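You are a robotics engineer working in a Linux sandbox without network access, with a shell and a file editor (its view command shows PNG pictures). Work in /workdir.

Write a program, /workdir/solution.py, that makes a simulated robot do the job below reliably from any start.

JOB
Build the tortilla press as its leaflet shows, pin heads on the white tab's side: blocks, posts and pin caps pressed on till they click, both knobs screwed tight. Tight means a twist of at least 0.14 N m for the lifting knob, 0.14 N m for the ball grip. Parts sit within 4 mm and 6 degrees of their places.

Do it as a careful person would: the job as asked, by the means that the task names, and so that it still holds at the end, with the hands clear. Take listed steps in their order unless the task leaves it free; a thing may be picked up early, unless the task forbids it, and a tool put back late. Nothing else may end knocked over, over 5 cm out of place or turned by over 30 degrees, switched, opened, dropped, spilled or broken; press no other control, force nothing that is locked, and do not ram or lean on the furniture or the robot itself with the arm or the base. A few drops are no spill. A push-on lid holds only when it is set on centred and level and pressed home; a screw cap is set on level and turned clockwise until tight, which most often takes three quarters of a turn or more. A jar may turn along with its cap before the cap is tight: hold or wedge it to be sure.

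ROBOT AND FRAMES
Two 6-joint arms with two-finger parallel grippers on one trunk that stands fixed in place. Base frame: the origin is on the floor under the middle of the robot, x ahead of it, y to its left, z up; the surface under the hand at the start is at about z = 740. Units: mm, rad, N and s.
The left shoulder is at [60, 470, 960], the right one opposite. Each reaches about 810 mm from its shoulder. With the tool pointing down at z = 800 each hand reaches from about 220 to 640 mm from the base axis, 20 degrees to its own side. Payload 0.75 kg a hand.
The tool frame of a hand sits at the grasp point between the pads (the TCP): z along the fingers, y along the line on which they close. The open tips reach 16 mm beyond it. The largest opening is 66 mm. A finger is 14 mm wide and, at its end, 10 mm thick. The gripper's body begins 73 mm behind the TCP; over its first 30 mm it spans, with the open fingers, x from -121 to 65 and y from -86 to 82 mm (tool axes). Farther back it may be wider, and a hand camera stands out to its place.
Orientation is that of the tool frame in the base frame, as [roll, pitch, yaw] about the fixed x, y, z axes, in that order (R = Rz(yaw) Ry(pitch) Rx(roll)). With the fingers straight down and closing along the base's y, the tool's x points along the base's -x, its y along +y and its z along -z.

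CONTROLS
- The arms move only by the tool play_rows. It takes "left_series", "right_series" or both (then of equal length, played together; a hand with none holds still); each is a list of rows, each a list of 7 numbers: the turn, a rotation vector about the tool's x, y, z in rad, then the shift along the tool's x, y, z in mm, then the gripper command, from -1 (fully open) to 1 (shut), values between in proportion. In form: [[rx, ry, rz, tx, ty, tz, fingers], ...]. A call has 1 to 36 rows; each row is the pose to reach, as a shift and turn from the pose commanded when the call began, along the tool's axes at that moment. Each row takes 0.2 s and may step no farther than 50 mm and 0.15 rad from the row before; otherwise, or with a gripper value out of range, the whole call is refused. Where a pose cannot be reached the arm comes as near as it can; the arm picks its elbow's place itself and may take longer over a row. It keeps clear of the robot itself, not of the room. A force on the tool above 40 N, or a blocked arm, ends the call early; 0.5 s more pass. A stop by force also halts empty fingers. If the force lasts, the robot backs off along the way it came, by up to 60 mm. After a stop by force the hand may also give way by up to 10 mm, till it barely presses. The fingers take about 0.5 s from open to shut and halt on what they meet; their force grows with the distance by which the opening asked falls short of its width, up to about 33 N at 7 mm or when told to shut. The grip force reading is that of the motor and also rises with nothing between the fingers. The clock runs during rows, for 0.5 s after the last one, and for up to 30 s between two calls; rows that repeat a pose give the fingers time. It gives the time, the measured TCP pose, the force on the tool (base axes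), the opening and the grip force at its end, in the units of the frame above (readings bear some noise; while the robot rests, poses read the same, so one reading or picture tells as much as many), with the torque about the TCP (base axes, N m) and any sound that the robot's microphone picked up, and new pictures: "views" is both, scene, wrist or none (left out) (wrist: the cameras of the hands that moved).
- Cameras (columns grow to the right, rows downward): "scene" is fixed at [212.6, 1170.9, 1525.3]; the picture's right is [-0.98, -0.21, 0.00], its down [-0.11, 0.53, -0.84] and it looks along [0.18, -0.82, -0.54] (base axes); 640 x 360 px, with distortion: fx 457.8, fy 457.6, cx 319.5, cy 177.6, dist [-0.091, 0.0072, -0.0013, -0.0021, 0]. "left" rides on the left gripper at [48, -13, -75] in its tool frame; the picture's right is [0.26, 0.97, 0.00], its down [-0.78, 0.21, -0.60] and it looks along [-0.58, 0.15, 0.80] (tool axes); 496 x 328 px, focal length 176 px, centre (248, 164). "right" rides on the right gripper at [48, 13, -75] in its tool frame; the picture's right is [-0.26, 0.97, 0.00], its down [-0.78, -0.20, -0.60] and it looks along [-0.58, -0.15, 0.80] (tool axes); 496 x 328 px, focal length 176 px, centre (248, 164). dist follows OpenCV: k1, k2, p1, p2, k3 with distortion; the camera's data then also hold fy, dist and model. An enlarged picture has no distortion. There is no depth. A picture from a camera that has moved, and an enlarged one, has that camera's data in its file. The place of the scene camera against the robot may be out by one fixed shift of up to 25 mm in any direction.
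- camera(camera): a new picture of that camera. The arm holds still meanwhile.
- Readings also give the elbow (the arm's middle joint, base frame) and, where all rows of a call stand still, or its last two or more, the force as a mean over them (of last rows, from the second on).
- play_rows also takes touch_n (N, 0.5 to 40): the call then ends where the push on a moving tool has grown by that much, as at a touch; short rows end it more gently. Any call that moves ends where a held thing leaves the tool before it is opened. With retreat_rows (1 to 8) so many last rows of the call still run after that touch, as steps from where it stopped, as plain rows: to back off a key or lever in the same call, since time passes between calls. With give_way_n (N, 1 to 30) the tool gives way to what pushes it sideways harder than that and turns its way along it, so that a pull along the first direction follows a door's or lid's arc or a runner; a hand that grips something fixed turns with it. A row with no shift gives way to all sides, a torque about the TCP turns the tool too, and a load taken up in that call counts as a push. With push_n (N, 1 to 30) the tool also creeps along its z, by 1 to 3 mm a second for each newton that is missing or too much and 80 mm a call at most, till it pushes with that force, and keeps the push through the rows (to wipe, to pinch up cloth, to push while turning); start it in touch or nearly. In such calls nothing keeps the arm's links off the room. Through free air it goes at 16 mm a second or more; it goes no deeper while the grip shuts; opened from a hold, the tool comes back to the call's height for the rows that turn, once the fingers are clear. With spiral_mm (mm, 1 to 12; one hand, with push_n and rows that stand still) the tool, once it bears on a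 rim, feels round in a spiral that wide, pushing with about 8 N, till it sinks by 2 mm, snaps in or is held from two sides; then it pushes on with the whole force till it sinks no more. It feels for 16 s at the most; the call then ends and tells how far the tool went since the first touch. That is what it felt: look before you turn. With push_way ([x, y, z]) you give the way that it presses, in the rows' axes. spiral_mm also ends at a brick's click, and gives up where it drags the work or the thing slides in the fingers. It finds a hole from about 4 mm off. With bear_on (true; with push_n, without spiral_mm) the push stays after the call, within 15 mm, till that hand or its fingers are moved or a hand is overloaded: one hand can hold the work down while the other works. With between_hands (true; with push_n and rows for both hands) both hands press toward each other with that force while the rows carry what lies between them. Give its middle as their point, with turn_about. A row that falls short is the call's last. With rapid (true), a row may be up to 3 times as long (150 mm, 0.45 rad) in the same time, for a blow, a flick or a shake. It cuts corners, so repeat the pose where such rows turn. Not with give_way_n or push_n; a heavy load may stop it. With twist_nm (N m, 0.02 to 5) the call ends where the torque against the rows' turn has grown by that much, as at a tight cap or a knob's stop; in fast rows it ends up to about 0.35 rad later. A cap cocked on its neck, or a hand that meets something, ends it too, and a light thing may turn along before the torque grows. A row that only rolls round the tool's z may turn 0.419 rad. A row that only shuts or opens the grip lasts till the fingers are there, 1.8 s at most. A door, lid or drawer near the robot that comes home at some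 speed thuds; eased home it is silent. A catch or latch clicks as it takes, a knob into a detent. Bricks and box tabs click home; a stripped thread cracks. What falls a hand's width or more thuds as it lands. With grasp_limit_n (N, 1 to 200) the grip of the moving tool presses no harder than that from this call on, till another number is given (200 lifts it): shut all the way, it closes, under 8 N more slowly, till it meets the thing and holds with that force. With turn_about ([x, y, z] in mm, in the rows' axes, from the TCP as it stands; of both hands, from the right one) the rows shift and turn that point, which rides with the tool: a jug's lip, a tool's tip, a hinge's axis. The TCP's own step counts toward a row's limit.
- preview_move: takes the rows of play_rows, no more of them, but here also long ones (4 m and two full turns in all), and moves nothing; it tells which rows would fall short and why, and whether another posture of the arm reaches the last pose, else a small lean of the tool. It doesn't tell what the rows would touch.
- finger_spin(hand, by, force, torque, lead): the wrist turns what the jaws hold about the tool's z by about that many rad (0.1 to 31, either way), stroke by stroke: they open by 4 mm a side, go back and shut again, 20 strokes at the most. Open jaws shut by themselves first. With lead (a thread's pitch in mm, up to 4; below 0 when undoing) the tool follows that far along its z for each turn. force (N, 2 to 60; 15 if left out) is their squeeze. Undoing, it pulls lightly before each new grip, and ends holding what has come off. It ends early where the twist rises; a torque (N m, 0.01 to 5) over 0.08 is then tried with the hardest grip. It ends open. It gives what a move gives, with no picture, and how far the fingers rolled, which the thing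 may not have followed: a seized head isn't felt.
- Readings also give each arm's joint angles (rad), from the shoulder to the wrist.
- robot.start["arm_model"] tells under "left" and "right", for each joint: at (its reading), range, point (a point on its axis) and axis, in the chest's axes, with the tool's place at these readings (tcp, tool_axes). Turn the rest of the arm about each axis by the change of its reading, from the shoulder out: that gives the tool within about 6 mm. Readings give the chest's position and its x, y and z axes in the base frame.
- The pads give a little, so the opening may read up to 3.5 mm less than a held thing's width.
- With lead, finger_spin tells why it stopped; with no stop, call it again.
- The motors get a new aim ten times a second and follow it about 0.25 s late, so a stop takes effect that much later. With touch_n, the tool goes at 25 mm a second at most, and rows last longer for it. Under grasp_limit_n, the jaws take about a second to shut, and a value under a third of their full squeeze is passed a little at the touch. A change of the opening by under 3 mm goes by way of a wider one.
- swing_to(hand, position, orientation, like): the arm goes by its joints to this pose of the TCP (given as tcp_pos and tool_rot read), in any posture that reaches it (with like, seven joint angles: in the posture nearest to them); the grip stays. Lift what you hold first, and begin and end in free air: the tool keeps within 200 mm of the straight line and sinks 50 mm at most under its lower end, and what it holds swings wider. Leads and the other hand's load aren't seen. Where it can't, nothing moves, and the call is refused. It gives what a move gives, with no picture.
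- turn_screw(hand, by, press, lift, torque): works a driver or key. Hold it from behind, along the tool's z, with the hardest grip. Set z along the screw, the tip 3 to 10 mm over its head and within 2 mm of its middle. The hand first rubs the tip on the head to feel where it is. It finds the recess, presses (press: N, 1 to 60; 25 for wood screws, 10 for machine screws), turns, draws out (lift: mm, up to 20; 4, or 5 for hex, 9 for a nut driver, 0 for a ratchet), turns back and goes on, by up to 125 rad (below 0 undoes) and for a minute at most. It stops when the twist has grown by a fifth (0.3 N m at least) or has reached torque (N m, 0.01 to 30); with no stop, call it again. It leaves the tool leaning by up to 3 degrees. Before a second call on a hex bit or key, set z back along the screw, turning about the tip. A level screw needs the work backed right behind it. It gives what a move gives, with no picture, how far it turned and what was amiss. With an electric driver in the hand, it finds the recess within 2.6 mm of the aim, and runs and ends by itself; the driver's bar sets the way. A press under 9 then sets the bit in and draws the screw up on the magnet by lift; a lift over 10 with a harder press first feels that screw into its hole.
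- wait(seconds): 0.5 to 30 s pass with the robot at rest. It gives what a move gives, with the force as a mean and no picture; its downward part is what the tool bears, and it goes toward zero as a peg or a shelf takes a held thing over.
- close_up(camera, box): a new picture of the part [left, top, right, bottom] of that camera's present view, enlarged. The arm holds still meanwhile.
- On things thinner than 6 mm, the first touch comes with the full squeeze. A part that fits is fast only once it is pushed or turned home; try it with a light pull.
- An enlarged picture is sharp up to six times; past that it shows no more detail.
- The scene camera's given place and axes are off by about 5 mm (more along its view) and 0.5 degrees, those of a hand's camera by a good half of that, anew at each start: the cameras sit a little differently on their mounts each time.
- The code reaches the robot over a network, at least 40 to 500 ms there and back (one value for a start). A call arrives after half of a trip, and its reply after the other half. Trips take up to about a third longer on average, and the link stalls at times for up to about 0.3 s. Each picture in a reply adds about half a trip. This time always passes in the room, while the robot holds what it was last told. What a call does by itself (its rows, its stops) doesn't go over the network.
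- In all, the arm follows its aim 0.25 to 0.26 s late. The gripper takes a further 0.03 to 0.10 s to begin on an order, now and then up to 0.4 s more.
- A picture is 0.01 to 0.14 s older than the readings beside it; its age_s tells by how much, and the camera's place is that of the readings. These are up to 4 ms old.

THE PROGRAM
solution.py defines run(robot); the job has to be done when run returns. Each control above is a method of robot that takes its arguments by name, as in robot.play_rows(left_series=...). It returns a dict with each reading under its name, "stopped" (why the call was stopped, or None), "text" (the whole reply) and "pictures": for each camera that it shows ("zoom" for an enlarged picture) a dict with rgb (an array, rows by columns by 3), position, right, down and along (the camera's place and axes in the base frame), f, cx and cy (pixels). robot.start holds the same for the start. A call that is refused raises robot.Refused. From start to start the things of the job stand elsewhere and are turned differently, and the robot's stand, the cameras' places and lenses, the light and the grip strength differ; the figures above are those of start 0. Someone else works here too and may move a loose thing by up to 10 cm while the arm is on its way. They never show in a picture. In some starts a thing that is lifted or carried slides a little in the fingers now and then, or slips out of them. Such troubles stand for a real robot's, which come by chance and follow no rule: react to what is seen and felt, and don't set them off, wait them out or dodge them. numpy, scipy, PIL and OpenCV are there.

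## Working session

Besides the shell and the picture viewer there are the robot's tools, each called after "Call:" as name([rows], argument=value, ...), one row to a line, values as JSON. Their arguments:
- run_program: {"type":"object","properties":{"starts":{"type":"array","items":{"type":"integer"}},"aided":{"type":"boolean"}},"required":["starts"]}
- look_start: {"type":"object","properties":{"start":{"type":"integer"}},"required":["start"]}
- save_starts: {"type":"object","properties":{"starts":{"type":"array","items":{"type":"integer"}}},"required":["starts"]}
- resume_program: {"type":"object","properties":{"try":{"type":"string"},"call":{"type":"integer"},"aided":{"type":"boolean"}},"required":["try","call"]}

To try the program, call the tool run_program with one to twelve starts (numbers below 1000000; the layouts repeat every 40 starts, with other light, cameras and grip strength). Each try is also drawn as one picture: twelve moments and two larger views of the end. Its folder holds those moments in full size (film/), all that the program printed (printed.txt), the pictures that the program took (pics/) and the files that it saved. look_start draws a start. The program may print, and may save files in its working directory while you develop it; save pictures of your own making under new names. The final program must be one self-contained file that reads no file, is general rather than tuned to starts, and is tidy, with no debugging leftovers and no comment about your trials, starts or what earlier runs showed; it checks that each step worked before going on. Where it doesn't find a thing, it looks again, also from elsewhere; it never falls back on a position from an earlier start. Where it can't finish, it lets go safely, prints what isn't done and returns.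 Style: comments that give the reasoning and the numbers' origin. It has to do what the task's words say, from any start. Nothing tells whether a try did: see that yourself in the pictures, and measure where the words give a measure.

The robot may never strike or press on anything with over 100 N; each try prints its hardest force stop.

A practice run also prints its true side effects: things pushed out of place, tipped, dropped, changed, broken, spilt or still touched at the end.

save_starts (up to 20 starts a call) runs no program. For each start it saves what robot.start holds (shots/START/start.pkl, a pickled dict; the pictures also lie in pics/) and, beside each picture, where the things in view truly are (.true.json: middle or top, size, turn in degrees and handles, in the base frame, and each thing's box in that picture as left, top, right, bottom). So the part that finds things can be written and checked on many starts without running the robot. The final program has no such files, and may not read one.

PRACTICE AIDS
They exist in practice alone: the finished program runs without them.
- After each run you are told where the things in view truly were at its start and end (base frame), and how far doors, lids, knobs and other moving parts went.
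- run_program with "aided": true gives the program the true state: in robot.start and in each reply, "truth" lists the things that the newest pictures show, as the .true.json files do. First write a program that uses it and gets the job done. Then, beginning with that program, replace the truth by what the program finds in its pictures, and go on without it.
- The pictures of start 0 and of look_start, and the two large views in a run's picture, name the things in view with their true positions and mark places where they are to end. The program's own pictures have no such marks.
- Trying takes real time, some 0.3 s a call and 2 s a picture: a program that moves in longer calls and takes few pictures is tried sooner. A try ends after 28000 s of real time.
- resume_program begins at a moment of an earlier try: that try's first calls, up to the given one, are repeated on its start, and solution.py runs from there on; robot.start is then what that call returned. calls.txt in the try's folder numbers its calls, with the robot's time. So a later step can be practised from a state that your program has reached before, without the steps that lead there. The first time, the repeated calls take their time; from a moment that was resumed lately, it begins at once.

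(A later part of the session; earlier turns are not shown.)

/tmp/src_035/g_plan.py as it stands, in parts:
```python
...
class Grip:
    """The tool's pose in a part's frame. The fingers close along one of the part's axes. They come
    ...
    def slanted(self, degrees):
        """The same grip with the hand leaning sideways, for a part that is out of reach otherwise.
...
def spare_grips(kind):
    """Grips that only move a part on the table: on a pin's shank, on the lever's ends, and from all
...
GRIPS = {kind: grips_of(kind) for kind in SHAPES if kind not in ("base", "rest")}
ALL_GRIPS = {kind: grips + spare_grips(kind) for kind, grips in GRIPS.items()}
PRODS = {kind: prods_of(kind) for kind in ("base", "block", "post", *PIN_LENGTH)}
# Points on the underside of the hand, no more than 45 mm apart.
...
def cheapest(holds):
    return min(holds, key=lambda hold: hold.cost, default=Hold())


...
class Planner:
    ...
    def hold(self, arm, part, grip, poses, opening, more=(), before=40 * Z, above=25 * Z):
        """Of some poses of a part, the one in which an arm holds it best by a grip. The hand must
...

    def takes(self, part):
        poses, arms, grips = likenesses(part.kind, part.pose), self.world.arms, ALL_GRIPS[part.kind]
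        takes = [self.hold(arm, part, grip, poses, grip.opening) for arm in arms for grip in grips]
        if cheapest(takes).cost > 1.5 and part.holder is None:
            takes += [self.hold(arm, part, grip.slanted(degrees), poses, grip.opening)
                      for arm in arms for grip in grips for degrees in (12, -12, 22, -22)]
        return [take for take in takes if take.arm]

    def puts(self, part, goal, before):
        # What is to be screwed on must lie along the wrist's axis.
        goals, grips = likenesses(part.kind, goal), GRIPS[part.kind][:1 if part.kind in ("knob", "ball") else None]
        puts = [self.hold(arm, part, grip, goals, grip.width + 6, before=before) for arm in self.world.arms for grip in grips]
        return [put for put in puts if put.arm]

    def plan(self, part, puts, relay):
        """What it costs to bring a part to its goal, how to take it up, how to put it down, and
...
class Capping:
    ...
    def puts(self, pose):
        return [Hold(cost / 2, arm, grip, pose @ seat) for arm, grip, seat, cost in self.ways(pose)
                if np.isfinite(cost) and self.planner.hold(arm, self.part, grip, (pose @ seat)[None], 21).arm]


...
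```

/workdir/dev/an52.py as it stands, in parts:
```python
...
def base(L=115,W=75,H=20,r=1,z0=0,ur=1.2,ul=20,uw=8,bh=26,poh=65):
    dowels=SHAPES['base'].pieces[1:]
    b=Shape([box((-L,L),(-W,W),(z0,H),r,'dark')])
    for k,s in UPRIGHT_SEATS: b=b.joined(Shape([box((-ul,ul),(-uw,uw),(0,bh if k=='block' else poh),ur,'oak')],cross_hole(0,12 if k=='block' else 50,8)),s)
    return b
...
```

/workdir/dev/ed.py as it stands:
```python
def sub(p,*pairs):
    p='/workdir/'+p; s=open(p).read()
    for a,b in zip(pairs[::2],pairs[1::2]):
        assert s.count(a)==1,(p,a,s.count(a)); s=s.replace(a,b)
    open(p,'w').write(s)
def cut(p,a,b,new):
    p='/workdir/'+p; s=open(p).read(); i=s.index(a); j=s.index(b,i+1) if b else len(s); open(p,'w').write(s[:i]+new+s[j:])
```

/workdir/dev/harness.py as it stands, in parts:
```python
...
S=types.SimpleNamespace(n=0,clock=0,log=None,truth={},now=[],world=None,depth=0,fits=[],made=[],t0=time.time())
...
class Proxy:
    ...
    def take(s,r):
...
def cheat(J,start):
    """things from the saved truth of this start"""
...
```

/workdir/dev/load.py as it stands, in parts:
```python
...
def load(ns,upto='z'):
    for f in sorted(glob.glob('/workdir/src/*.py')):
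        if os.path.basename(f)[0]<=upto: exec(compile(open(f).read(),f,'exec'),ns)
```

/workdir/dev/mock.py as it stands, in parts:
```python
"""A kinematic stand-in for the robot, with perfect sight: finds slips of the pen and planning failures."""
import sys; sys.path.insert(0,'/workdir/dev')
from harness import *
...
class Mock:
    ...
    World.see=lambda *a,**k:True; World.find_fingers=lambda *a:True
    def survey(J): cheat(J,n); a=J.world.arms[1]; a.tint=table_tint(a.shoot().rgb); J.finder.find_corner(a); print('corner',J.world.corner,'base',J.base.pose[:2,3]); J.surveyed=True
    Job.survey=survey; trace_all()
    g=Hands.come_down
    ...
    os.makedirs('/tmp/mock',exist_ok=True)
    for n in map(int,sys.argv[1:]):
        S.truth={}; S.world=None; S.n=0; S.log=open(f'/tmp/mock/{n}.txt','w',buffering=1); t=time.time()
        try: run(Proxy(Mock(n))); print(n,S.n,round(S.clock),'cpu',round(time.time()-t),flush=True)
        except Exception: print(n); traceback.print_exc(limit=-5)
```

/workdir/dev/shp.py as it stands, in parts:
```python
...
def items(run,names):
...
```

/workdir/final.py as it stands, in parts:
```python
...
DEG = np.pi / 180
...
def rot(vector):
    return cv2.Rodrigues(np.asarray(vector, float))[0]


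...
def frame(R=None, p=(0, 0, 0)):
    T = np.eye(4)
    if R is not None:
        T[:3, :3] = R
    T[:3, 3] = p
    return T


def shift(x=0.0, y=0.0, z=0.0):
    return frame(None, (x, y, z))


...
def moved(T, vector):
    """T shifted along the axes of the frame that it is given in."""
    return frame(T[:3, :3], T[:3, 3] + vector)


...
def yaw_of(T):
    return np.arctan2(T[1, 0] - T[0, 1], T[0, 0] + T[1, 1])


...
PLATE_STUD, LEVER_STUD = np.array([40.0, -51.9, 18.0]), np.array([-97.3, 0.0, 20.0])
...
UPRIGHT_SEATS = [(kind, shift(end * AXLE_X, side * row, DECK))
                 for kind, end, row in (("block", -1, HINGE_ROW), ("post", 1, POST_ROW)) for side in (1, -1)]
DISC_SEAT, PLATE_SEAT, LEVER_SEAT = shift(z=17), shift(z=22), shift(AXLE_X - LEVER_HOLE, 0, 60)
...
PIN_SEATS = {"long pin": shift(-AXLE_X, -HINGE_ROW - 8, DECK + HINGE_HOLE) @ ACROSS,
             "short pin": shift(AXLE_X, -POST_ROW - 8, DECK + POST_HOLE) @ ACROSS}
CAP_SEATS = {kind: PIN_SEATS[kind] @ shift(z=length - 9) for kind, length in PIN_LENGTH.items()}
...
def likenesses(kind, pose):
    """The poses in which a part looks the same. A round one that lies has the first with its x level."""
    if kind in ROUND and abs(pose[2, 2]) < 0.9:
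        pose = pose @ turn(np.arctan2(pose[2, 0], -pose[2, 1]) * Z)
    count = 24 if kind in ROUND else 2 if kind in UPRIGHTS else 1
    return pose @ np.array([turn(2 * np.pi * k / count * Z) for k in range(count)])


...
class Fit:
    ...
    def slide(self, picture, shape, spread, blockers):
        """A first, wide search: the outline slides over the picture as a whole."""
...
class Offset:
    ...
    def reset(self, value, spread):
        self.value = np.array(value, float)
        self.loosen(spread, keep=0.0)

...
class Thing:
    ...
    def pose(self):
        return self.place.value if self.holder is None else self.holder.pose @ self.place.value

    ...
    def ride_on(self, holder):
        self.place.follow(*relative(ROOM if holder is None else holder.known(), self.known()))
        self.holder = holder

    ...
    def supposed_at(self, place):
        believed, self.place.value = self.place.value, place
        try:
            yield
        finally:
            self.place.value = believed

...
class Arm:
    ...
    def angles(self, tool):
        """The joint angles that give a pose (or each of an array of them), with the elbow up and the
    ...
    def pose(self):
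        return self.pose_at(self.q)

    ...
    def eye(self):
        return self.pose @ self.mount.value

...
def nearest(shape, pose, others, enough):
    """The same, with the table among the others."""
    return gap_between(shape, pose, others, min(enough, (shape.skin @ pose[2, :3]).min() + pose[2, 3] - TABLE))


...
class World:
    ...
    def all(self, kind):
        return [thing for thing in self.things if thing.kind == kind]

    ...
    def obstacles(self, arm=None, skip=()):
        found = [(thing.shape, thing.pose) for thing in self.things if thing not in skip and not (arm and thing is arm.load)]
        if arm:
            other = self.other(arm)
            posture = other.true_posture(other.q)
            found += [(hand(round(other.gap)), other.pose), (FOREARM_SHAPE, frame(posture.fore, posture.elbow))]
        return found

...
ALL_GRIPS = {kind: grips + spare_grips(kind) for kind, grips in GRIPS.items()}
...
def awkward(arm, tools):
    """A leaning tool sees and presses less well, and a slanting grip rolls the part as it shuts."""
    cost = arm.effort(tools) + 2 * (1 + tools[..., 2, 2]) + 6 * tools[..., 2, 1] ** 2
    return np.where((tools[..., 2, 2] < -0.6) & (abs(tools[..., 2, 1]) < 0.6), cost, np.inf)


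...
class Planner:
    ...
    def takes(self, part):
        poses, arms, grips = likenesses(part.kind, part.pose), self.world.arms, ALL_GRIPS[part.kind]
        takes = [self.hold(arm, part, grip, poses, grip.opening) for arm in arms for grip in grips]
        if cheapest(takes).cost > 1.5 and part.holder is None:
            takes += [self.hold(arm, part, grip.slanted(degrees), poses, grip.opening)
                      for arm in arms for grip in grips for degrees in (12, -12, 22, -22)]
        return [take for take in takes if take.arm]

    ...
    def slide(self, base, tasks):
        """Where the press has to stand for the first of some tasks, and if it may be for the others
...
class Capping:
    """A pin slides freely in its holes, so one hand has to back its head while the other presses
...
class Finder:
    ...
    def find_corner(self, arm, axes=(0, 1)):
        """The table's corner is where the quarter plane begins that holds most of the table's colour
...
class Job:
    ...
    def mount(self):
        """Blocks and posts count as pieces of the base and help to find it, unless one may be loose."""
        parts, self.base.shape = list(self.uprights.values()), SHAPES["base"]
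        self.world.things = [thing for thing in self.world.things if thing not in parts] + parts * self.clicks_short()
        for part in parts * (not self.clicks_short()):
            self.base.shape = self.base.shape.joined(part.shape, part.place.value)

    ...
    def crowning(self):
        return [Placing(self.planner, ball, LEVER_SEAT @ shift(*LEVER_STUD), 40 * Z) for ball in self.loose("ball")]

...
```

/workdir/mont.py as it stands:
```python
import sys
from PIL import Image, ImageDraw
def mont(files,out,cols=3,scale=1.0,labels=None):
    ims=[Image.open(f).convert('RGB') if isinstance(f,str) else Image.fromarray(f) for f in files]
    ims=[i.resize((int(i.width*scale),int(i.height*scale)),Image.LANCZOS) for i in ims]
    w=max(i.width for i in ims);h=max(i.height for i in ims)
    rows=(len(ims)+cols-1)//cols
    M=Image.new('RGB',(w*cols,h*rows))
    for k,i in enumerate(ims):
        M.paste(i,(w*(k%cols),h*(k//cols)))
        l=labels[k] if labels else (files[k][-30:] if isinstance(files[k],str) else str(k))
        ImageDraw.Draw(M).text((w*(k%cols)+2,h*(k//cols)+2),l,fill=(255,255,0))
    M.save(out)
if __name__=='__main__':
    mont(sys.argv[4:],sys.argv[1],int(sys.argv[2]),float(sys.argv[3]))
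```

Call:
run_program(starts=[54,58], aided=false)

```text
start 54: the program ran to its end; ended at 1558 s after 944 calls; force stops 0; side effects: none; picture: runs/035_start54/film.png
truly, at the start (base frame, mm): press base middle [353.0, 224.0, 756.0], turned -85.0 degrees; pressing disc middle [549.0, 440.0, 751.0], turned -90.0 degrees; top plate middle [374.0, 466.0, 759.0], turned -95.0 degrees; press lever middle [560.0, 212.0, 756.0], turned -93.0 degrees; long pin middle [497.0, 58.0, 758.0], turned 92.0 degrees; short pin middle [487.0, 23.0, 758.0], turned 92.0 degrees; hinge block middle [413.0, -104.0, 753.0], turned -174.0 degrees; hinge block middle [498.0, 157.0, 753.0], turned -147.0 degrees; lever post middle [499.0, 278.0, 773.0], turned 94.0 degrees; lever post middle [376.0, -4.0, 773.0], turned -84.0 degrees; pin cap middle [496.0, -10.0, 757.0], turned 92.0 degrees; pin cap middle [497.0, -44.0, 757.0], turned 92.0 degrees; lifting knob middle [290.0, -77.0, 750.0], turned -76.0 degrees; ball grip middle [589.0, -65.0, 759.0], turned -16.0 degrees; pin rest middle [495.0, 7.0, 748.0], turned -88.0 degrees
truly, at the end (base frame, mm): press base middle [354.0, 63.0, 756.0], turned -94.0 degrees; pressing disc middle [338.0, 65.0, 770.0], turned -93.0 degrees; top plate middle [355.0, 80.0, 783.0], turned -94.0 degrees; press lever middle [355.0, 74.0, 818.0], turned -94.0 degrees; long pin middle [359.0, 156.0, 772.0], turned 86.0 degrees; short pin middle [346.0, -28.0, 811.0], turned 86.0 degrees; hinge block middle [331.0, 157.0, 775.0], turned -94.0 degrees; hinge block middle [391.0, 153.0, 775.0], turned -94.0 degrees; lever post middle [367.0, -30.0, 795.0], turned 86.0 degrees; lever post middle [329.0, -27.0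, 795.0], turned -94.0 degrees; pin cap middle [383.0, -30.0, 811.0], turned 86.0 degrees; pin cap middle [407.0, 152.0, 772.0], turned 86.0 degrees; lifting knob middle [299.0, 28.0, 792.0], turned -26.0 degrees; ball grip middle [363.0, 171.0, 842.0], turned -36.0 degrees; sieve disc middle [350.0, 685.0, 751.0], turned 90.0 degrees; mill paddle middle [485.0, 680.0, 786.0], turned 120.0 degrees
press post 2 on: the post has slid in the fingers
lay the plate on: the plate slipped out of the fingers
The tortilla press is built.

start 58: the program ran to its end; ended at 1318 s after 706 calls; force stops 0; side effects: none; picture: runs/035_start58/film.png
truly, at the start (base frame, mm): press base middle [421.0, 276.0, 756.0], turned -90.0 degrees; pressing disc middle [655.0, 534.0, 751.0], turned 179.0 degrees; top plate middle [426.0, 520.0, 759.0], turned 74.0 degrees; press lever middle [582.0, 285.0, 756.0], turned -81.0 degrees; long pin middle [579.0, 90.0, 758.0], turned 90.0 degrees; short pin middle [568.0, 56.0, 758.0], turned 90.0 degrees; hinge block middle [355.0, 109.0, 753.0], turned 80.0 degrees; hinge block middle [417.0, 73.0, 753.0], turned -34.0 degrees; lever post middle [645.0, 151.0, 773.0], turned 105.0 degrees; lever post middle [428.0, -38.0, 773.0], turned 109.0 degrees; pin cap middle [575.0, 23.0, 757.0], turned 90.0 degrees; pin cap middle [575.0, -11.0, 757.0], turned 90.0 degrees; lifting knob middle [347.0, -3.0, 750.0], turned -109.0 degrees; ball grip middle [644.0, -74.0, 759.0], turned -27.0 degrees; pin rest middle [575.0, 40.0, 748.0], turned -90.0 degrees
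truly, at the end (base frame, mm): press base middle [428.0, 275.0, 756.0], turned -86.0 degrees; pressing disc middle [412.0, 273.0, 770.0], turned -87.0 degrees; top plate middle [426.0, 291.0, 783.0], turned -87.0 degrees; press lever middle [426.0, 286.0, 818.0], turned -85.0 degrees; long pin middle [420.0, 367.0, 772.0], turned 95.0 degrees; short pin middle [434.0, 183.0, 811.0], turned 94.0 degrees; hinge block middle [451.0, 369.0, 775.0], turned -85.0 degrees; hinge block middle [391.0, 365.0, 775.0], turned -85.0 degrees; lever post middle [454.0, 185.0, 795.0], turned 95.0 degrees; lever post middle [416.0, 182.0, 795.0], turned 95.0 degrees; pin cap middle [470.0, 186.0, 811.0], turned 94.0 degrees; pin cap middle [581.0, 1.0, 757.0], turned 92.0 degrees; lifting knob middle [378.0, 233.0, 792.0], turned -78.0 degrees; ball grip middle [644.0, -74.0, 759.0], turned -27.0 degrees; sieve disc middle [400.0, 735.0, 751.0], turned 90.0 degrees; mill paddle middle [535.0, 730.0, 786.0], turned 120.0 degrees
press cap 2 on: the fingers missed the cap
press cap 2 on: there is no room to slide the press to where the hands can work on it
press cap 2 on: there is no room to slide the press to where the hands can work on it
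press cap 2 on: there is no room to slide the press to where the hands can work on it
press cap 2 on: there is no room to slide the press to where the hands can work on it
press cap 2 on: there is no room to slide the press to where the hands can work on it
press cap 2 on: there is no room to slide the press to where the hands can work on it
press cap 2 on: there is no room to slide the press to where the hands can work on it
Not done: press cap 2 on; screw the ball grip tight; make sure of the blocks and posts; set plate and lever straight
```

View /workdir/runs/035_start58/film.png

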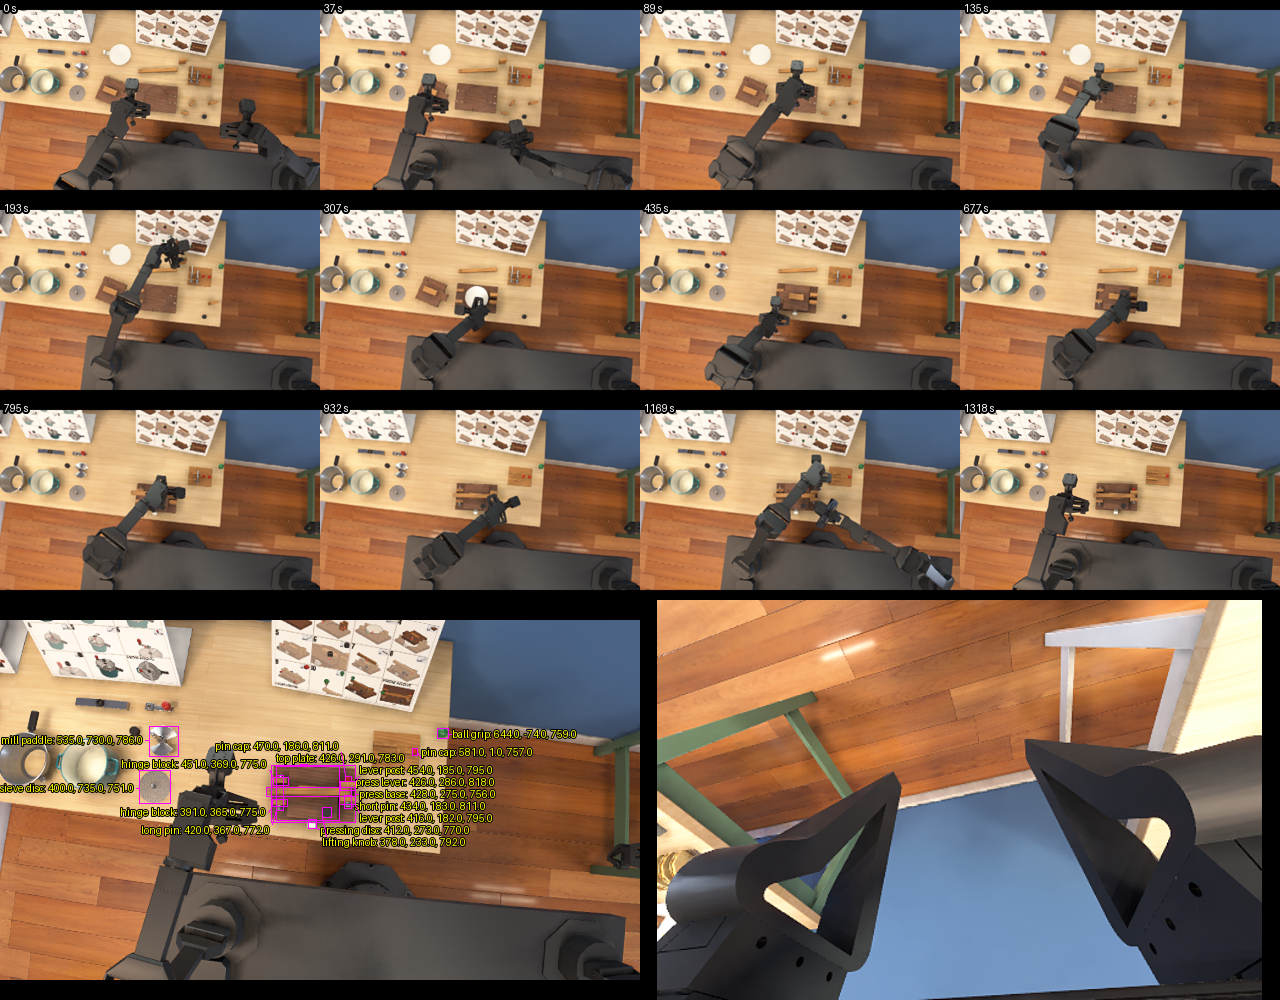

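```bash
cd /workdir; ls runs/035_start58 runs/035_start58/pics | head -30; tail -60 runs/035_start58/calls.txt | cut -c1-220
```

```text
runs/035_start58:
calls.txt
film
film.png
pics
printed.txt
solution.py

runs/035_start58/pics:
000_left.json
000_left.png
000_right.json
000_right.png
000_scene.json
000_scene.png
004_zoom.json
004_zoom.png
005_zoom.json
005_zoom.png
006_zoom.json
006_zoom.png
007_zoom.json
007_zoom.png
008_zoom.json
008_zoom.png
009_zoom.json
009_zoom.png
010_zoom.json
010_zoom.png
012_zoom.json
647 1190.0 s close_up
648 1190.8 s close_up
649 1193.4 s play_rows
650 1195.8 s play_rows
651 1197.3 s play_rows
652 1199.3 s play_rows
653 1201.9 s play_rows
654 1204.4 s play_rows
655 1214.4 s play_rows
656 1218.2 s play_rows
657 1218.7 s close_up
658 1219.5 s close_up
659 1222.3 s play_rows
660 1222.8 s close_up
661 1225.7 s play_rows
662 1228.2 s play_rows
663 1230.4 s play_rows
664 1232.0 s play_rows
665 1234.7 s play_rows
666 1237.3 s play_rows
667 1237.8 s close_up
668 1238.6 s close_up
669 1239.3 s close_up
670 1244.0 s play_rows
671 1246.4 s play_rows
672 1246.9 s close_up
673 1247.7 s close_up
674 1248.5 s close_up
675 1249.3 s close_up
676 1256.2 s play_rows
677 1256.7 s close_up
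678 1257.4 s close_up
679 1258.3 s close_up
680 1259.1 s close_up
681 1266.0 s play_rows
682 1266.5 s close_up
683 1267.3 s close_up
684 1268.2 s close_up
685 1269.0 s close_up
686 1275.9 s play_rows
687 1276.3 s close_up
688 1277.2 s close_up
689 1278.0 s close_up
690 1278.9 s close_up
691 1286.7 s play_rows
692 1287.2 s close_up
693 1288.0 s close_up
694 1288.8 s close_up
695 1289.7 s close_up
696 1296.5 s play_rows
697 1297.0 s close_up
698 1297.8 s close_up
699 1298.6 s close_up
700 1299.4 s close_up
701 1307.5 s play_rows
702 1308.0 s close_up
703 1308.8 s close_up
704 1309.6 s close_up
705 1310.5 s close_up
706 1318.1 s play_rows
```

```bash
cd /workdir; cat > /tmp/st18.py <<'EOF'
import sys; sys.path.insert(0,'/workdir/dev')
from mock import *
n=18
S.log=open('/tmp/cap4.txt','w')
J=Job(Proxy(Mock(n))); S.world=J.world; cheat(J,n); w=J.world; w.corner[:]=(305,-98); base=J.base
def put(kind,k,host,seat):
    t=w.all(kind)[k]; t.holder=host; t.place.reset(seat,0*np.eye(6)); return t
for k,(kind,seat) in enumerate(UPRIGHT_SEATS): J.uprights[k]=put(kind,k%2,base,seat)
J.link.clicks=4; J.mount()
put('disc',0,base,DISC_SEAT); pl=put('plate',0,base,PLATE_SEAT); put('lever',0,base,LEVER_SEAT); put('knob',0,pl,shift(*PLATE_STUD))
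for k in PIN_SEATS: put(k,0,base,PIN_SEATS[k])
put('cap',0,base,CAP_SEATS['short pin'])
base.place.value=frame(rot(-86*DEG*Z),(428,275,742))
cap=w.all('cap')[1]; print(cap.pose,cap.middle)
def show():
    print([(t.arm.side,round(float(t.cost),1),(t.pose@t.grip.pose)[:3,2]) for t in sorted(J.planner.takes(cap),key=lambda t:t.cost)])
    tasks=[Capping(J.planner,w.all('long pin')[0],cap)]+J.crowning()
    try: r=J.planner.slide(base,tasks); print(r[1][-1][:2,3],yaw_of(r[1][-1])/DEG,r[2])
    except Trouble as e: print(e)
show()
cap.ride_on(None); cap.place.value=moved(cap.pose,np.array([581,1,757])-cap.middle); show()
EOF
python3 /tmp/st18.py; cd runs/035_start58/pics; python3 ../../../mont.py /tmp/o.jpg 4 0.8 $(ls 6[5-7]*_zoom.png | head -12); ls 6[5-7]*_zoom.png
```

```text
[[  0.    0.    1.  567.5]
 [ -1.    0.    0.  -11. ]
 [  0.   -1.    0.  757. ]
 [  0.    0.    0.    1. ]] [575. -11. 757.]
[('right', 10.1, array([ 0.64,  0.38, -0.66])), ('left', 10.8, array([ 0.64, -0.38, -0.66])), ('left', 11.3, array([ 0.64, -0.38, -0.66])), ('right', 11.6, array([ 0.64,  0.38, -0.66]))]
[428.  35.] -86.0 [<prog.Thing object at 0x7ff90e16e680>]
[('left', 3.8, array([ 0.67, -0.1 , -0.74])), ('left', 4.5, array([ 0.56, -0.31, -0.77])), ('left', 4.5, array([ 0.56, -0.31, -0.77])), ('right', 4.5, array([ 0.56,  0.31, -0.77])), ('right', 4.5, array([ 0.56,  0.31, -0.77])), ('right', 4.5, array([ 0.67,  0.28, -0.69])), ('left', 4.7, array([ 0.67, -0.28, -0.69])), ('left', 5.3, array([ 0.67, -0.15, -0.73])), ('right', 5.6, array([ 0.67,  0.15, -0.73])), ('left', 5.7, array([ 0.64, -0.11, -0.76])), ('left', 5.7, array([ 0.64, -0.11, -0.76])), ('left', 6.4, array([ 0.41, -0.34, -0.85])), ('left', 6.4, array([ 0.41, -0.34, -0.85])), ('right', 7.0, array([ 0.67,  0.23, -0.71])), ('left',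 8.7, array([ 0.56, -0.26, -0.79])), ('left', 8.8, array([ 0.67, -0.23, -0.71])), ('right', 8.8, array([ 0.56,  0.26, -0.79])), ('right', 8.9, array([ 0.67,  0.29, -0.68])), ('left', 9.5, array([ 0.56, -0.32, -0.76])), ('left', 9.5, array([ 0.56, -0.32, -0.76])), ('right', 9.9, array([ 0.64,  0.38, -0.66])), ('right', 11.4, array([ 0.64,  0.38, -0.66]))]
[408.  55.] -86.0 [<prog.Thing object at 0x7ff90e1b8b50>]
650_zoom.png
655_zoom.png
656_zoom.png
657_zoom.png
658_zoom.png
659_zoom.png
662_zoom.png
663_zoom.png
665_zoom.png
670_zoom.png
672_zoom.png
677_zoom.png
679_zoom.png
```

View /tmp/o.jpg

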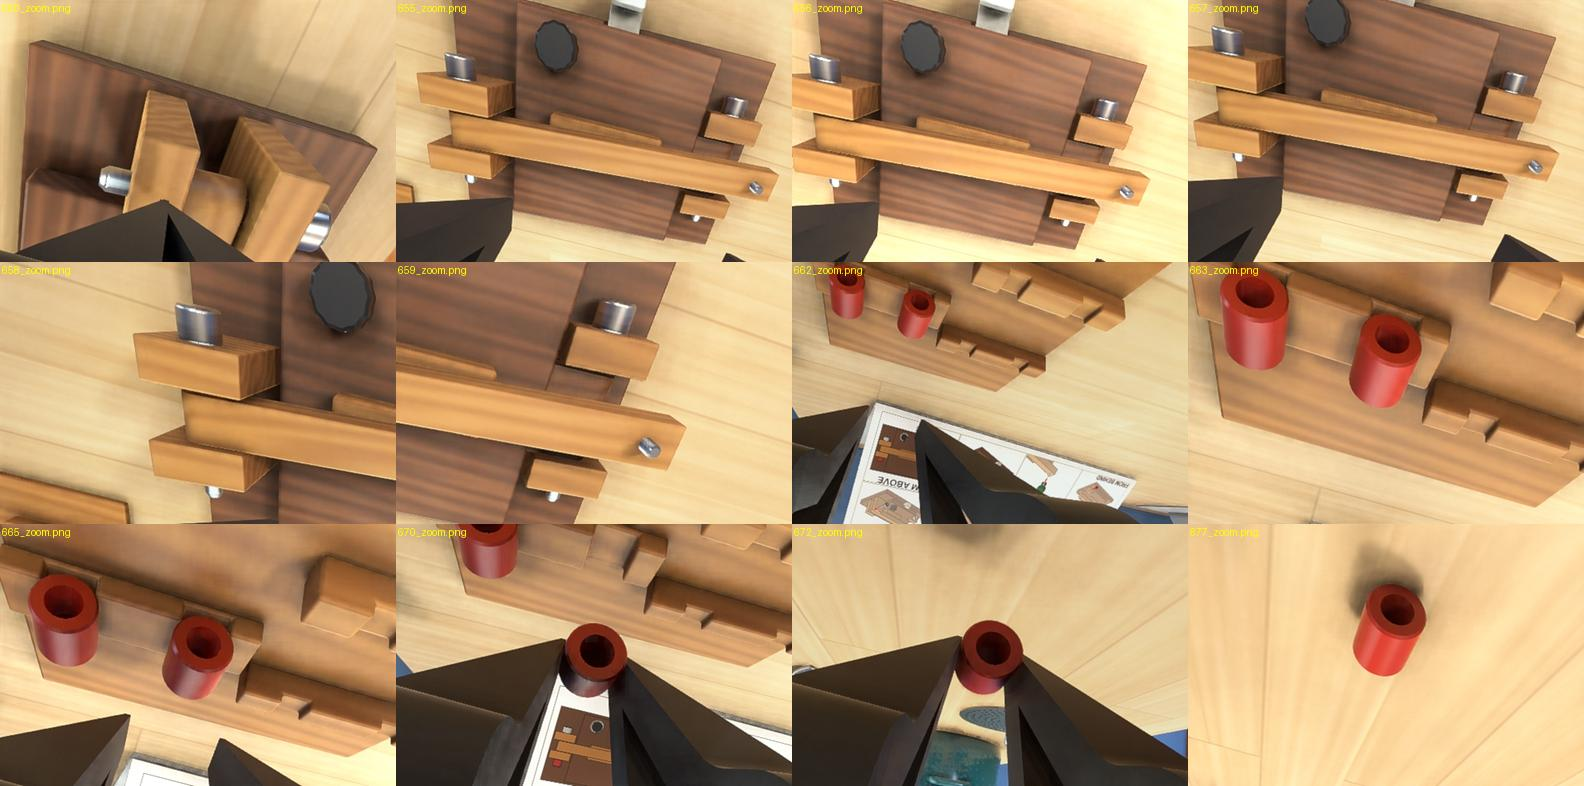

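```bash
cd /workdir/runs/035_start58/pics; ls *_zoom.png | tail -46 | head -24 > /tmp/l; python3 ../../../mont.py /tmp/o.jpg 6 0.55 $(cat /tmp/l); cat ../printed.txt
```

```text
press cap 2 on: the fingers missed the cap
press cap 2 on: there is no room to slide the press to where the hands can work on it
press cap 2 on: there is no room to slide the press to where the hands can work on it
press cap 2 on: there is no room to slide the press to where the hands can work on it
press cap 2 on: there is no room to slide the press to where the hands can work on it
press cap 2 on: there is no room to slide the press to where the hands can work on it
press cap 2 on: there is no room to slide the press to where the hands can work on it
press cap 2 on: there is no room to slide the press to where the hands can work on it
Not done: press cap 2 on; screw the ball grip tight; make sure of the blocks and posts; set plate and lever straight
```

View /tmp/o.jpg

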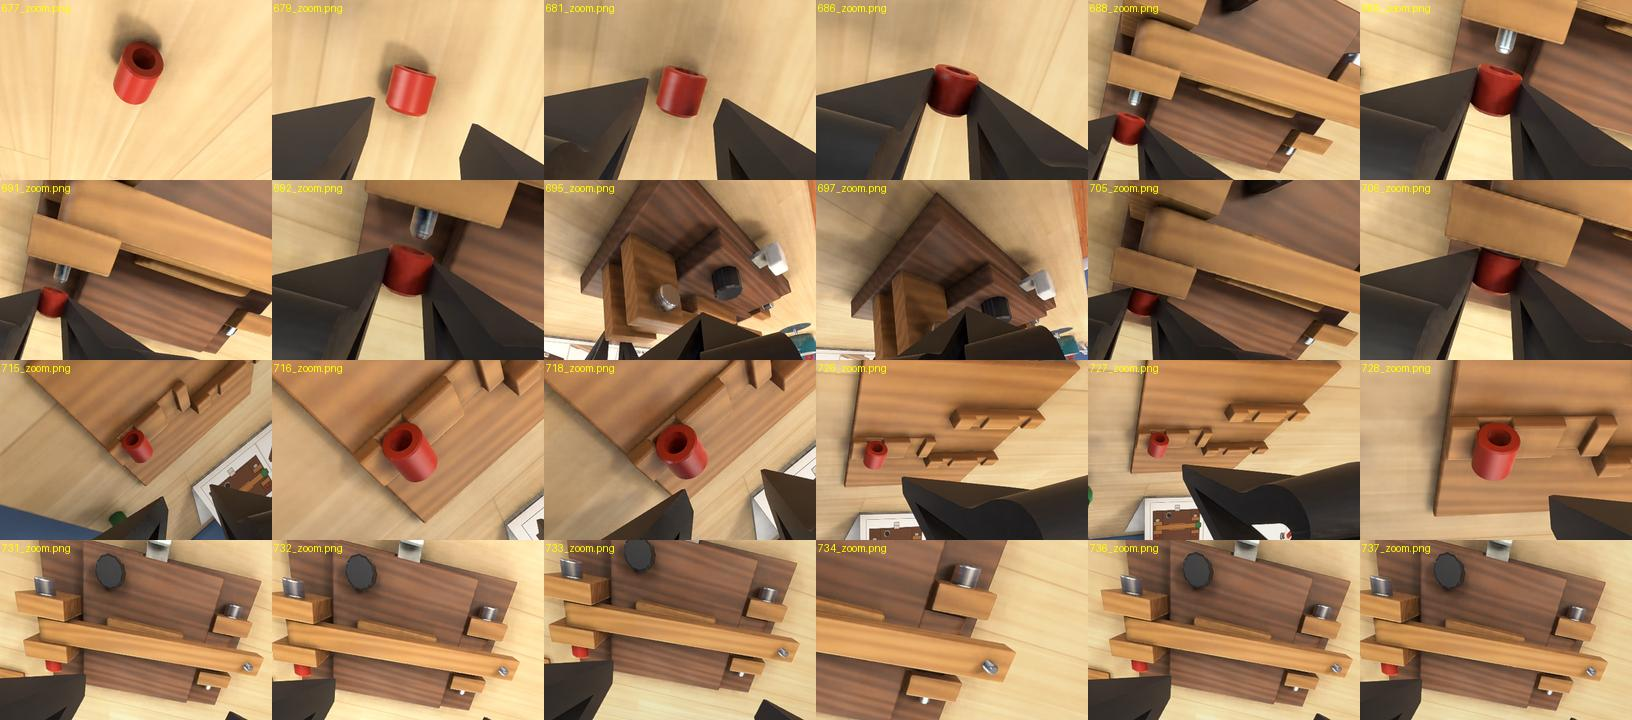

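```bash
cd /workdir; sed -i '/^show()/,$d' /tmp/st18.py; cp /tmp/st18.py /tmp/st18b.py; cat >> /tmp/st18b.py <<'EOF'
obs=w.obstacles(skip=[cap])
for arm in w.arms:
  for gi,grip in enumerate(ALL_GRIPS['cap']):
    for k,pose in enumerate(likenesses('cap',cap.pose)):
        T=pose@grip.pose
        if T[2,2]>-.6 or abs(T[2,1])>.6: continue
        q=arm.angles(T)
        if q[2]<.42: continue
        c=awkward(arm,np.array([T,moved(T,40*Z)]))
        print(arm.side,gi,k,T[:3,3].round(),T[:3,2],T[:3,0],q,c,[round(float(nearest(s(round(grip.opening)),T,obs,30)),1) for s in (palm,hand)])
EOF
python3 /tmp/st18b.py | cut -c1-220 | grep right
```

```text
right 5 2 [576. -18. 769.] [ 0.21  0.49 -0.85] [ 0.98 -0.1   0.18] [ 0.64  1.21  0.61  0.36  0.86 -2.62] [ inf 3.19] [23.1, -4.8]
right 6 1 [574. -15. 771.] [ 0.41  0.24 -0.88] [ 0.91 -0.11  0.39] [ 0.76  1.21  0.57 -0.14  0.89 -2.27] [inf 2.5] [25.9, -2.4]
right 6 2 [574. -18. 770.] [ 0.41  0.46 -0.79] [ 0.91 -0.2   0.35] [ 0.69  1.06  0.94  0.19  0.49 -2.47] [2.   1.93] [20.7, -4.8]
right 7 1 [573. -15. 771.] [ 0.56  0.21 -0.8 ] [ 0.83 -0.14  0.54] [ 0.8   1.11  0.83 -0.43  0.65 -1.99] [1.01 0.99] [23.2, -2.4]
right 7 2 [573. -18. 769.] [ 0.56  0.41 -0.72] [ 0.83 -0.28  0.48] [ 0.74  1.02  1.08 -0.27  0.28 -2.  ] [2.71 2.48] [21.0, -4.8]
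right 9 2 [576. -18. 769.] [ 0.21  0.49 -0.85] [-0.98  0.1  -0.18] [0.64 1.21 0.61 0.36 0.86 0.53] [ inf 3.19] [23.1, -4.8]
right 10 1 [574. -15. 771.] [ 0.41  0.24 -0.88] [-0.91  0.11 -0.39] [ 0.76  1.21  0.57 -0.14  0.89  0.87] [inf 2.5] [25.9, -2.4]
right 10 2 [574. -18. 770.] [ 0.41  0.46 -0.79] [-0.91  0.2  -0.35] [0.69 1.06 0.94 0.19 0.49 0.67] [2.   1.93] [20.7, -4.8]
right 11 1 [573. -15. 771.] [ 0.56  0.21 -0.8 ] [-0.83  0.14 -0.54] [ 0.8   1.11  0.83 -0.43  0.65  1.15] [1.01 0.99] [23.2, -2.6]
right 11 2 [573. -18. 769.] [ 0.56  0.41 -0.72] [-0.83  0.28 -0.48] [ 0.74  1.02  1.08 -0.27  0.28  1.14] [2.71 2.48] [21.0, -4.8]
right 12 0 [572. -11. 771.] [ 0.67  0.   -0.74] [-0.74 -0.   -0.67] [ 0.88  1.27  0.56 -0.7   0.93  1.2 ] [ inf 2.92] [21.5, 0.8]
right 12 1 [572. -15. 770.] [ 0.67  0.19 -0.72] [-0.74  0.17 -0.65] [ 0.83  1.09  0.94 -0.76  0.56  1.48] [0.99 0.97] [22.9, -2.7]
right 12 2 [572. -18. 769.] [ 0.67  0.37 -0.64] [-0.74  0.33 -0.58] [ 0.79  1.02  1.15 -1.06  0.24  1.94] [3.04 2.86] [12.5, -4.8]
right 24 1 [571. -14. 769.] [ 0.34  0.24 -0.91] [ 0.94 -0.09  0.33] [ 0.74  1.27  0.44 -0.06  1.   -2.33] [inf inf] [25.8, -3.2]
right 24 2 [571. -17. 768.] [ 0.34  0.47 -0.81] [ 0.94 -0.17  0.3 ] [ 0.68  1.09  0.88  0.27  0.58 -2.55] [1.95 1.94] [21.8, -3.4]
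right 25 0 [567. -11. 767.] [ 0.64  0.   -0.77] [0.77 0.   0.64] [ 0.88  1.26  0.56 -0.66  0.95 -1.97] [ inf 2.86] [18.9, -2.3]
right 25 1 [567. -14. 767.] [ 0.64  0.2  -0.74] [ 0.77 -0.17  0.62] [ 0.83  1.09  0.94 -0.7   0.56 -1.72] [0.94 0.92] [12.8, -3.2]
right 25 2 [567. -16. 766.] [ 0.64  0.38 -0.66] [ 0.77 -0.32  0.56] [ 0.78  1.02  1.15 -0.92  0.23 -1.34] [3.02 2.83] [6.3, -0.9]
right 28 0 [565. -11. 765.] [ 0.77  0.   -0.64] [0.64 0.   0.77] [ 0.92  1.21  0.76 -0.97  0.83 -1.66] [ inf 1.06] [-8.2, -8.2]
right 28 1 [565. -13. 765.] [ 0.77  0.17 -0.62] [ 0.64 -0.2   0.74] [ 0.88  1.1   1.02 -1.16  0.56 -1.26] [1.24 1.19] [-14.1, -14.1]
right 30 12 [565. -11. 765.] [ 0.77 -0.   -0.64] [-0.64 -0.   -0.77] [ 0.92  1.21  0.76 -0.97  0.83  1.48] [ inf 1.06] [15.0, -3.6]
right 30 13 [565. -13. 765.] [ 0.77  0.17 -0.62] [-0.64  0.2  -0.74] [ 0.88  1.1   1.02 -1.16  0.56  1.88] [1.24 1.19] [9.7, -3.2]
right 32 13 [571. -14. 769.] [ 0.34  0.24 -0.91] [-0.94  0.09 -0.33] [ 0.74  1.27  0.44 -0.06  1.    0.81] [inf inf] [25.8, -3.2]
right 32 14 [571. -17. 768.] [ 0.34  0.47 -0.81] [-0.94  0.17 -0.3 ] [0.68 1.09 0.88 0.27 0.58 0.59] [1.95 1.94] [21.8, -3.2]
right 33 12 [567. -11. 767.] [ 0.64 -0.   -0.77] [-0.77 -0.   -0.64] [ 0.88  1.26  0.56 -0.66  0.95  1.17] [ inf 2.86] [18.9, -2.9]
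right 33 13 [567. -14. 767.] [ 0.64  0.2  -0.74] [-0.77  0.17 -0.62] [ 0.83  1.09  0.94 -0.7   0.56  1.42] [0.94 0.92] [22.1, -3.2]
right 33 14 [567. -16. 766.] [ 0.64  0.38 -0.66] [-0.77  0.32 -0.56] [ 0.78  1.02  1.15 -0.92  0.23  1.8 ] [3.02 2.83] [11.6, -0.9]
```

```bash
cd /workdir; cat > /tmp/e3.py <<'EOF'
import sys; sys.path.insert(0,'/workdir/dev')
from ed import *
sub('src/g_plan.py',
'''ALL_GRIPS = {kind: grips + spare_grips(kind) for kind, grips in GRIPS.items()}
''','''# Far out, the hand has to slant, and the rest's bar leaves no room for that beside a cap. So it is taken by its ends.
END_GRIPS = [Grip((0, 3.5, 7.5), side * Z, -Y, lean, 15, 8, 2.0) for side in (1, -1) for lean in (0, 24, 42, -24, -34)]
ALL_GRIPS = {kind: grips + spare_grips(kind) + END_GRIPS * (kind == "cap") for kind, grips in GRIPS.items()}
''')
cut('src/g_plan.py','''    def takes(self, part):''','''    def puts(self, part, goal, before):''',
'''    def takes(self, part):
        poses, grips = likenesses(part.kind, part.pose), ALL_GRIPS[part.kind]

        def holds(grips):
            """Turned about the cap's axis, a grip on its ends would take the rest's bar too."""
            return [self.hold(arm, part, grip, poses[:1 if grip.square in END_GRIPS else None], grip.opening)
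                    for arm in self.world.arms for grip in grips]

        takes = holds(grips)
        if cheapest(takes).cost > 1.5:
            takes += holds([grip.slanted(degrees) for grip in grips if part.holder is None or grip in END_GRIPS
                            for degrees in (12, -12, 22, -22)])
        return [take for take in takes if take.arm]

''')
sub('dev/mock.py',
'''J.finder.find_corner(a); print''','''J.finder.find_corner(a); relocate(J); print''',
'''    Job.survey=survey;''','''    def relocate(J):
        if ':' in name:
            d=np.array(eval(name.split(':')[1]))-J.world.corner; J.world.corner[:]+=d
            for t in J.world.things:
                if t.holder is None: t.place.value=moved(t.place.value,np.r_[d,0])
    Job.survey=survey;''',
'''    for n in map(int,sys.argv[1:]):
''','''    for name in sys.argv[1:]:
        n=int(name.split(':')[0])
''',"f'/tmp/mock/{n}.txt'","f'/tmp/mock/{name}.txt'","print(n,S.n,round","print(name,S.n,round")
EOF
python3 /tmp/e3.py; cp /tmp/st18.py /tmp/st18b.py; cat >> /tmp/st18b.py <<'EOF'
show()
rest=w.all('rest')[0]
for d in ((6,12),(15,0),(20,10),(25,10)):
    with rest.supposed_at(moved(rest.pose,(*d,0))): print(d); show()
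EOF
python3 /tmp/st18b.py | cut -c1-400; python3 - <<'EOF'
import pickle
s=pickle.load(open('/workdir/shots/0/start.pkl','rb'))
print(s['arm_model']['left'])
EOF
```

```text
[[  0.    0.    1.  567.5]
 [ -1.    0.    0.  -11. ]
 [  0.   -1.    0.  757. ]
 [  0.    0.    0.    1. ]] [575. -11. 757.]
[('right', 3.6, array([ 0.15,  0.67, -0.73])), ('right', 4.0, array([ 0.31,  0.56, -0.77])), ('right', 4.1, array([ 0.34,  0.41, -0.85])), ('right', 4.1, array([ 0.34,  0.41, -0.85])), ('right', 4.1, array([ 0.28,  0.67, -0.69])), ('left', 4.3, array([ 0.31, -0.56, -0.77])), ('right', 4.4, array([ 0.17,  0.56, -0.81])), ('left', 4.7, array([ 0.28, -0.67, -0.69])), ('right', 10.1, array([ 0.64,  0.
[428.  35.] -86.0 [<prog.Thing object at 0x7f581e4fe680>]
(6, 12)
[('left', 4.2, array([ 0.31, -0.56, -0.77])), ('right', 4.2, array([ 0.28,  0.67, -0.69])), ('right', 4.2, array([ 0.31,  0.56, -0.77])), ('left', 4.6, array([ 0.28, -0.67, -0.69])), ('left', 5.6, array([ 0.34, -0.41, -0.85])), ('left', 5.6, array([ 0.34, -0.41, -0.85])), ('right', 5.9, array([ 0.34,  0.41, -0.85])), ('right', 5.9, array([ 0.34,  0.41, -0.85])), ('right', 9.9, array([ 0.64,  0.38,
[428.  55.] -76.0 []
(15, 0)
[('right', 4.2, array([ 0.28,  0.67, -0.69])), ('right', 4.2, array([ 0.31,  0.56, -0.77])), ('right', 5.7, array([ 0.34,  0.41, -0.85])), ('right', 5.7, array([ 0.34,  0.41, -0.85])), ('left', 6.0, array([ 0.28, -0.67, -0.69])), ('right', 10.0, array([ 0.64,  0.38, -0.66])), ('left', 10.7, array([ 0.64, -0.38, -0.66])), ('left', 11.2, array([ 0.64, -0.38, -0.66])), ('right', 11.5, array([ 0.64,  
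[428.  55.] -76.0 [<prog.Thing object at 0x7f581e4fe680>]
(20, 10)
[('right', 5.0, array([ 0.28,  0.67, -0.69])), ('right', 5.5, array([ 0.31,  0.56, -0.77])), ('left', 5.7, array([ 0.28, -0.67, -0.69])), ('right', 9.8, array([ 0.64,  0.38, -0.66])), ('left', 10.8, array([ 0.64, -0.38, -0.66])), ('left', 11.3, array([ 0.64, -0.38, -0.66])), ('right', 11.3, array([ 0.64,  0.38, -0.66]))]
[428.  55.] -76.0 [<prog.Thing object at 0x7f581e4fe680>]
(25, 10)
[('right', 9.8, array([ 0.64,  0.38, -0.66])), ('left', 10.8, array([ 0.64, -0.38, -0.66])), ('left', 11.3, array([ 0.64, -0.38, -0.66])), ('right', 11.3, array([ 0.64,  0.38, -0.66]))]
[428.  55.] -76.0 [<prog.Thing object at 0x7f581e4fe680>]
{'at': [1.04318, 0.16057, 0.0, 1.28264, 0.00017, 1.71356, 1.03952], 'range': [[-3.05433, 3.05433], [-1.81514, 1.22173], [0.0, 0.0], [0.03491, 3.10669], [-3.05433, 3.05433], [-1.8326, 2.19911], [-3.05433, 3.05433]], 'point': [[60.0, 470.0, -48.1], [60.0, 470.0, 0.0], [60.0, 470.0, 0.0], [113.7, 377.8, 286.6], [213.6, 206.4, 312.1], [263.5, 120.7, 324.8], [262.7, 122.0, 220.0]], 'axis': [[0.0, 0.0, -1.0], [0.864, 0.5034, 0.0], [0.0, 0.0, 0.0], [0.864, 0.5034, 0.0], [-0.4993, 0.857, -0.1272], [0.8641, 0.5034, -0.0002], [0.0079, -0.0131, 0.9999]], 'slides': [False, False, False, False, False, False, False], 'tcp': [262.0, 123.3, 125.1], 'tool_axes': [[-1.0, 0.0029, 0.0072], [0.003, 0.9999, 0.0131], [-0.0071, 0.0131, -0.9999]]}
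```

```bash
cd /workdir; sed -i 's/lean, 15, 8, 2.0) for side/lean, 15, 8, 4.0) for side/' src/g_plan.py; (python3 dev/mock.py 18 4:305,-98 8:305,-300 0:200,-100 3:305,-170 8:200,-100 4:200,-308 > /tmp/m1.txt 2>&1 &) ; timeout 560 python3 dev/mock.py 8:305,-98 1:305,-98 4:305,-300 2:200,-308 5:305,-308 4:200,-100 7:305,-140 > /tmp/m2.txt 2>&1; grep -v '^corner\|is built' /tmp/m1.txt /tmp/m2.txt | uniq -c
```

```text
      1 /tmp/m1.txt:18 469 995 cpu 69
      8 /tmp/m1.txt:press cap 1 on: there is no room to slide the press to where the hands can work on it
      1 /tmp/m1.txt:Not done: press cap 1 on; press cap 2 on; screw the ball grip tight; make sure of the blocks and posts; set plate and lever straight
      1 /tmp/m1.txt:4:305,-98 294 622 cpu 85
      1 /tmp/m1.txt:8:305,-300 540 1177 cpu 63
      1 /tmp/m1.txt:0:200,-100 464 983 cpu 48
      8 /tmp/m2.txt:screw the ball grip tight: there is no room to slide the press to where the hands can work on it
      1 /tmp/m2.txt:Not done: screw the ball grip tight; make sure of the blocks and posts; set plate and lever straight
      1 /tmp/m2.txt:8:305,-98 385 858 cpu 145
      8 /tmp/m2.txt:press block 2 on: no hand can take the block to its place
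      1 /tmp/m2.txt:Not done: press block 2 on; press post 1 on; press post 2 on; lay the disc in; lay the plate on; push the long pin in; screw the lifting knob tight; lay the lever between the posts; push the short pin in; press cap 1 on; press cap 2 on; screw the ball grip tight; make sure of the blocks and posts; set plate and lever straight
      1 /tmp/m2.txt:1:305,-98 26 45 cpu 2
      8 /tmp/m2.txt:screw the lifting knob tight: no hand can take the knob to its place
      1 /tmp/m2.txt:Not done: screw the lifting knob tight; lay the lever between the posts; push the short pin in; press cap 1 on; press cap 2 on; screw the ball grip tight; make sure of the blocks and posts; set plate and lever straight
      1 /tmp/m2.txt:4:305,-300 182 417 cpu 20
      1 /tmp/m2.txt:2:200,-308 506 1108 cpu 68
      8 /tmp/m2.txt:lay the lever between the posts: no hand can take the lever to its place
      1 /tmp/m2.txt:Not done: lay the lever between the posts; push the short pin in; press cap 1 on; press cap 2 on; screw the ball grip tight; make sure of the blocks and posts; set plate and lever straight
      1 /tmp/m2.txt:5:305,-308 260 555 cpu 20
      1 /tmp/m2.txt:4:200,-100 487 1069 cpu 62
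      8 /tmp/m2.txt:press post 2 on: no hand can take the post to its place
      1 /tmp/m2.txt:Not done: press post 2 on; lay the disc in; lay the plate on; push the long pin in; screw the lifting knob tight; lay the lever between the posts; push the short pin in; press cap 1 on; press cap 2 on; screw the ball grip tight; make sure of the blocks and posts; set plate and lever straight
      1 /tmp/m2.txt:7:305,-140 54 97 cpu 3
```

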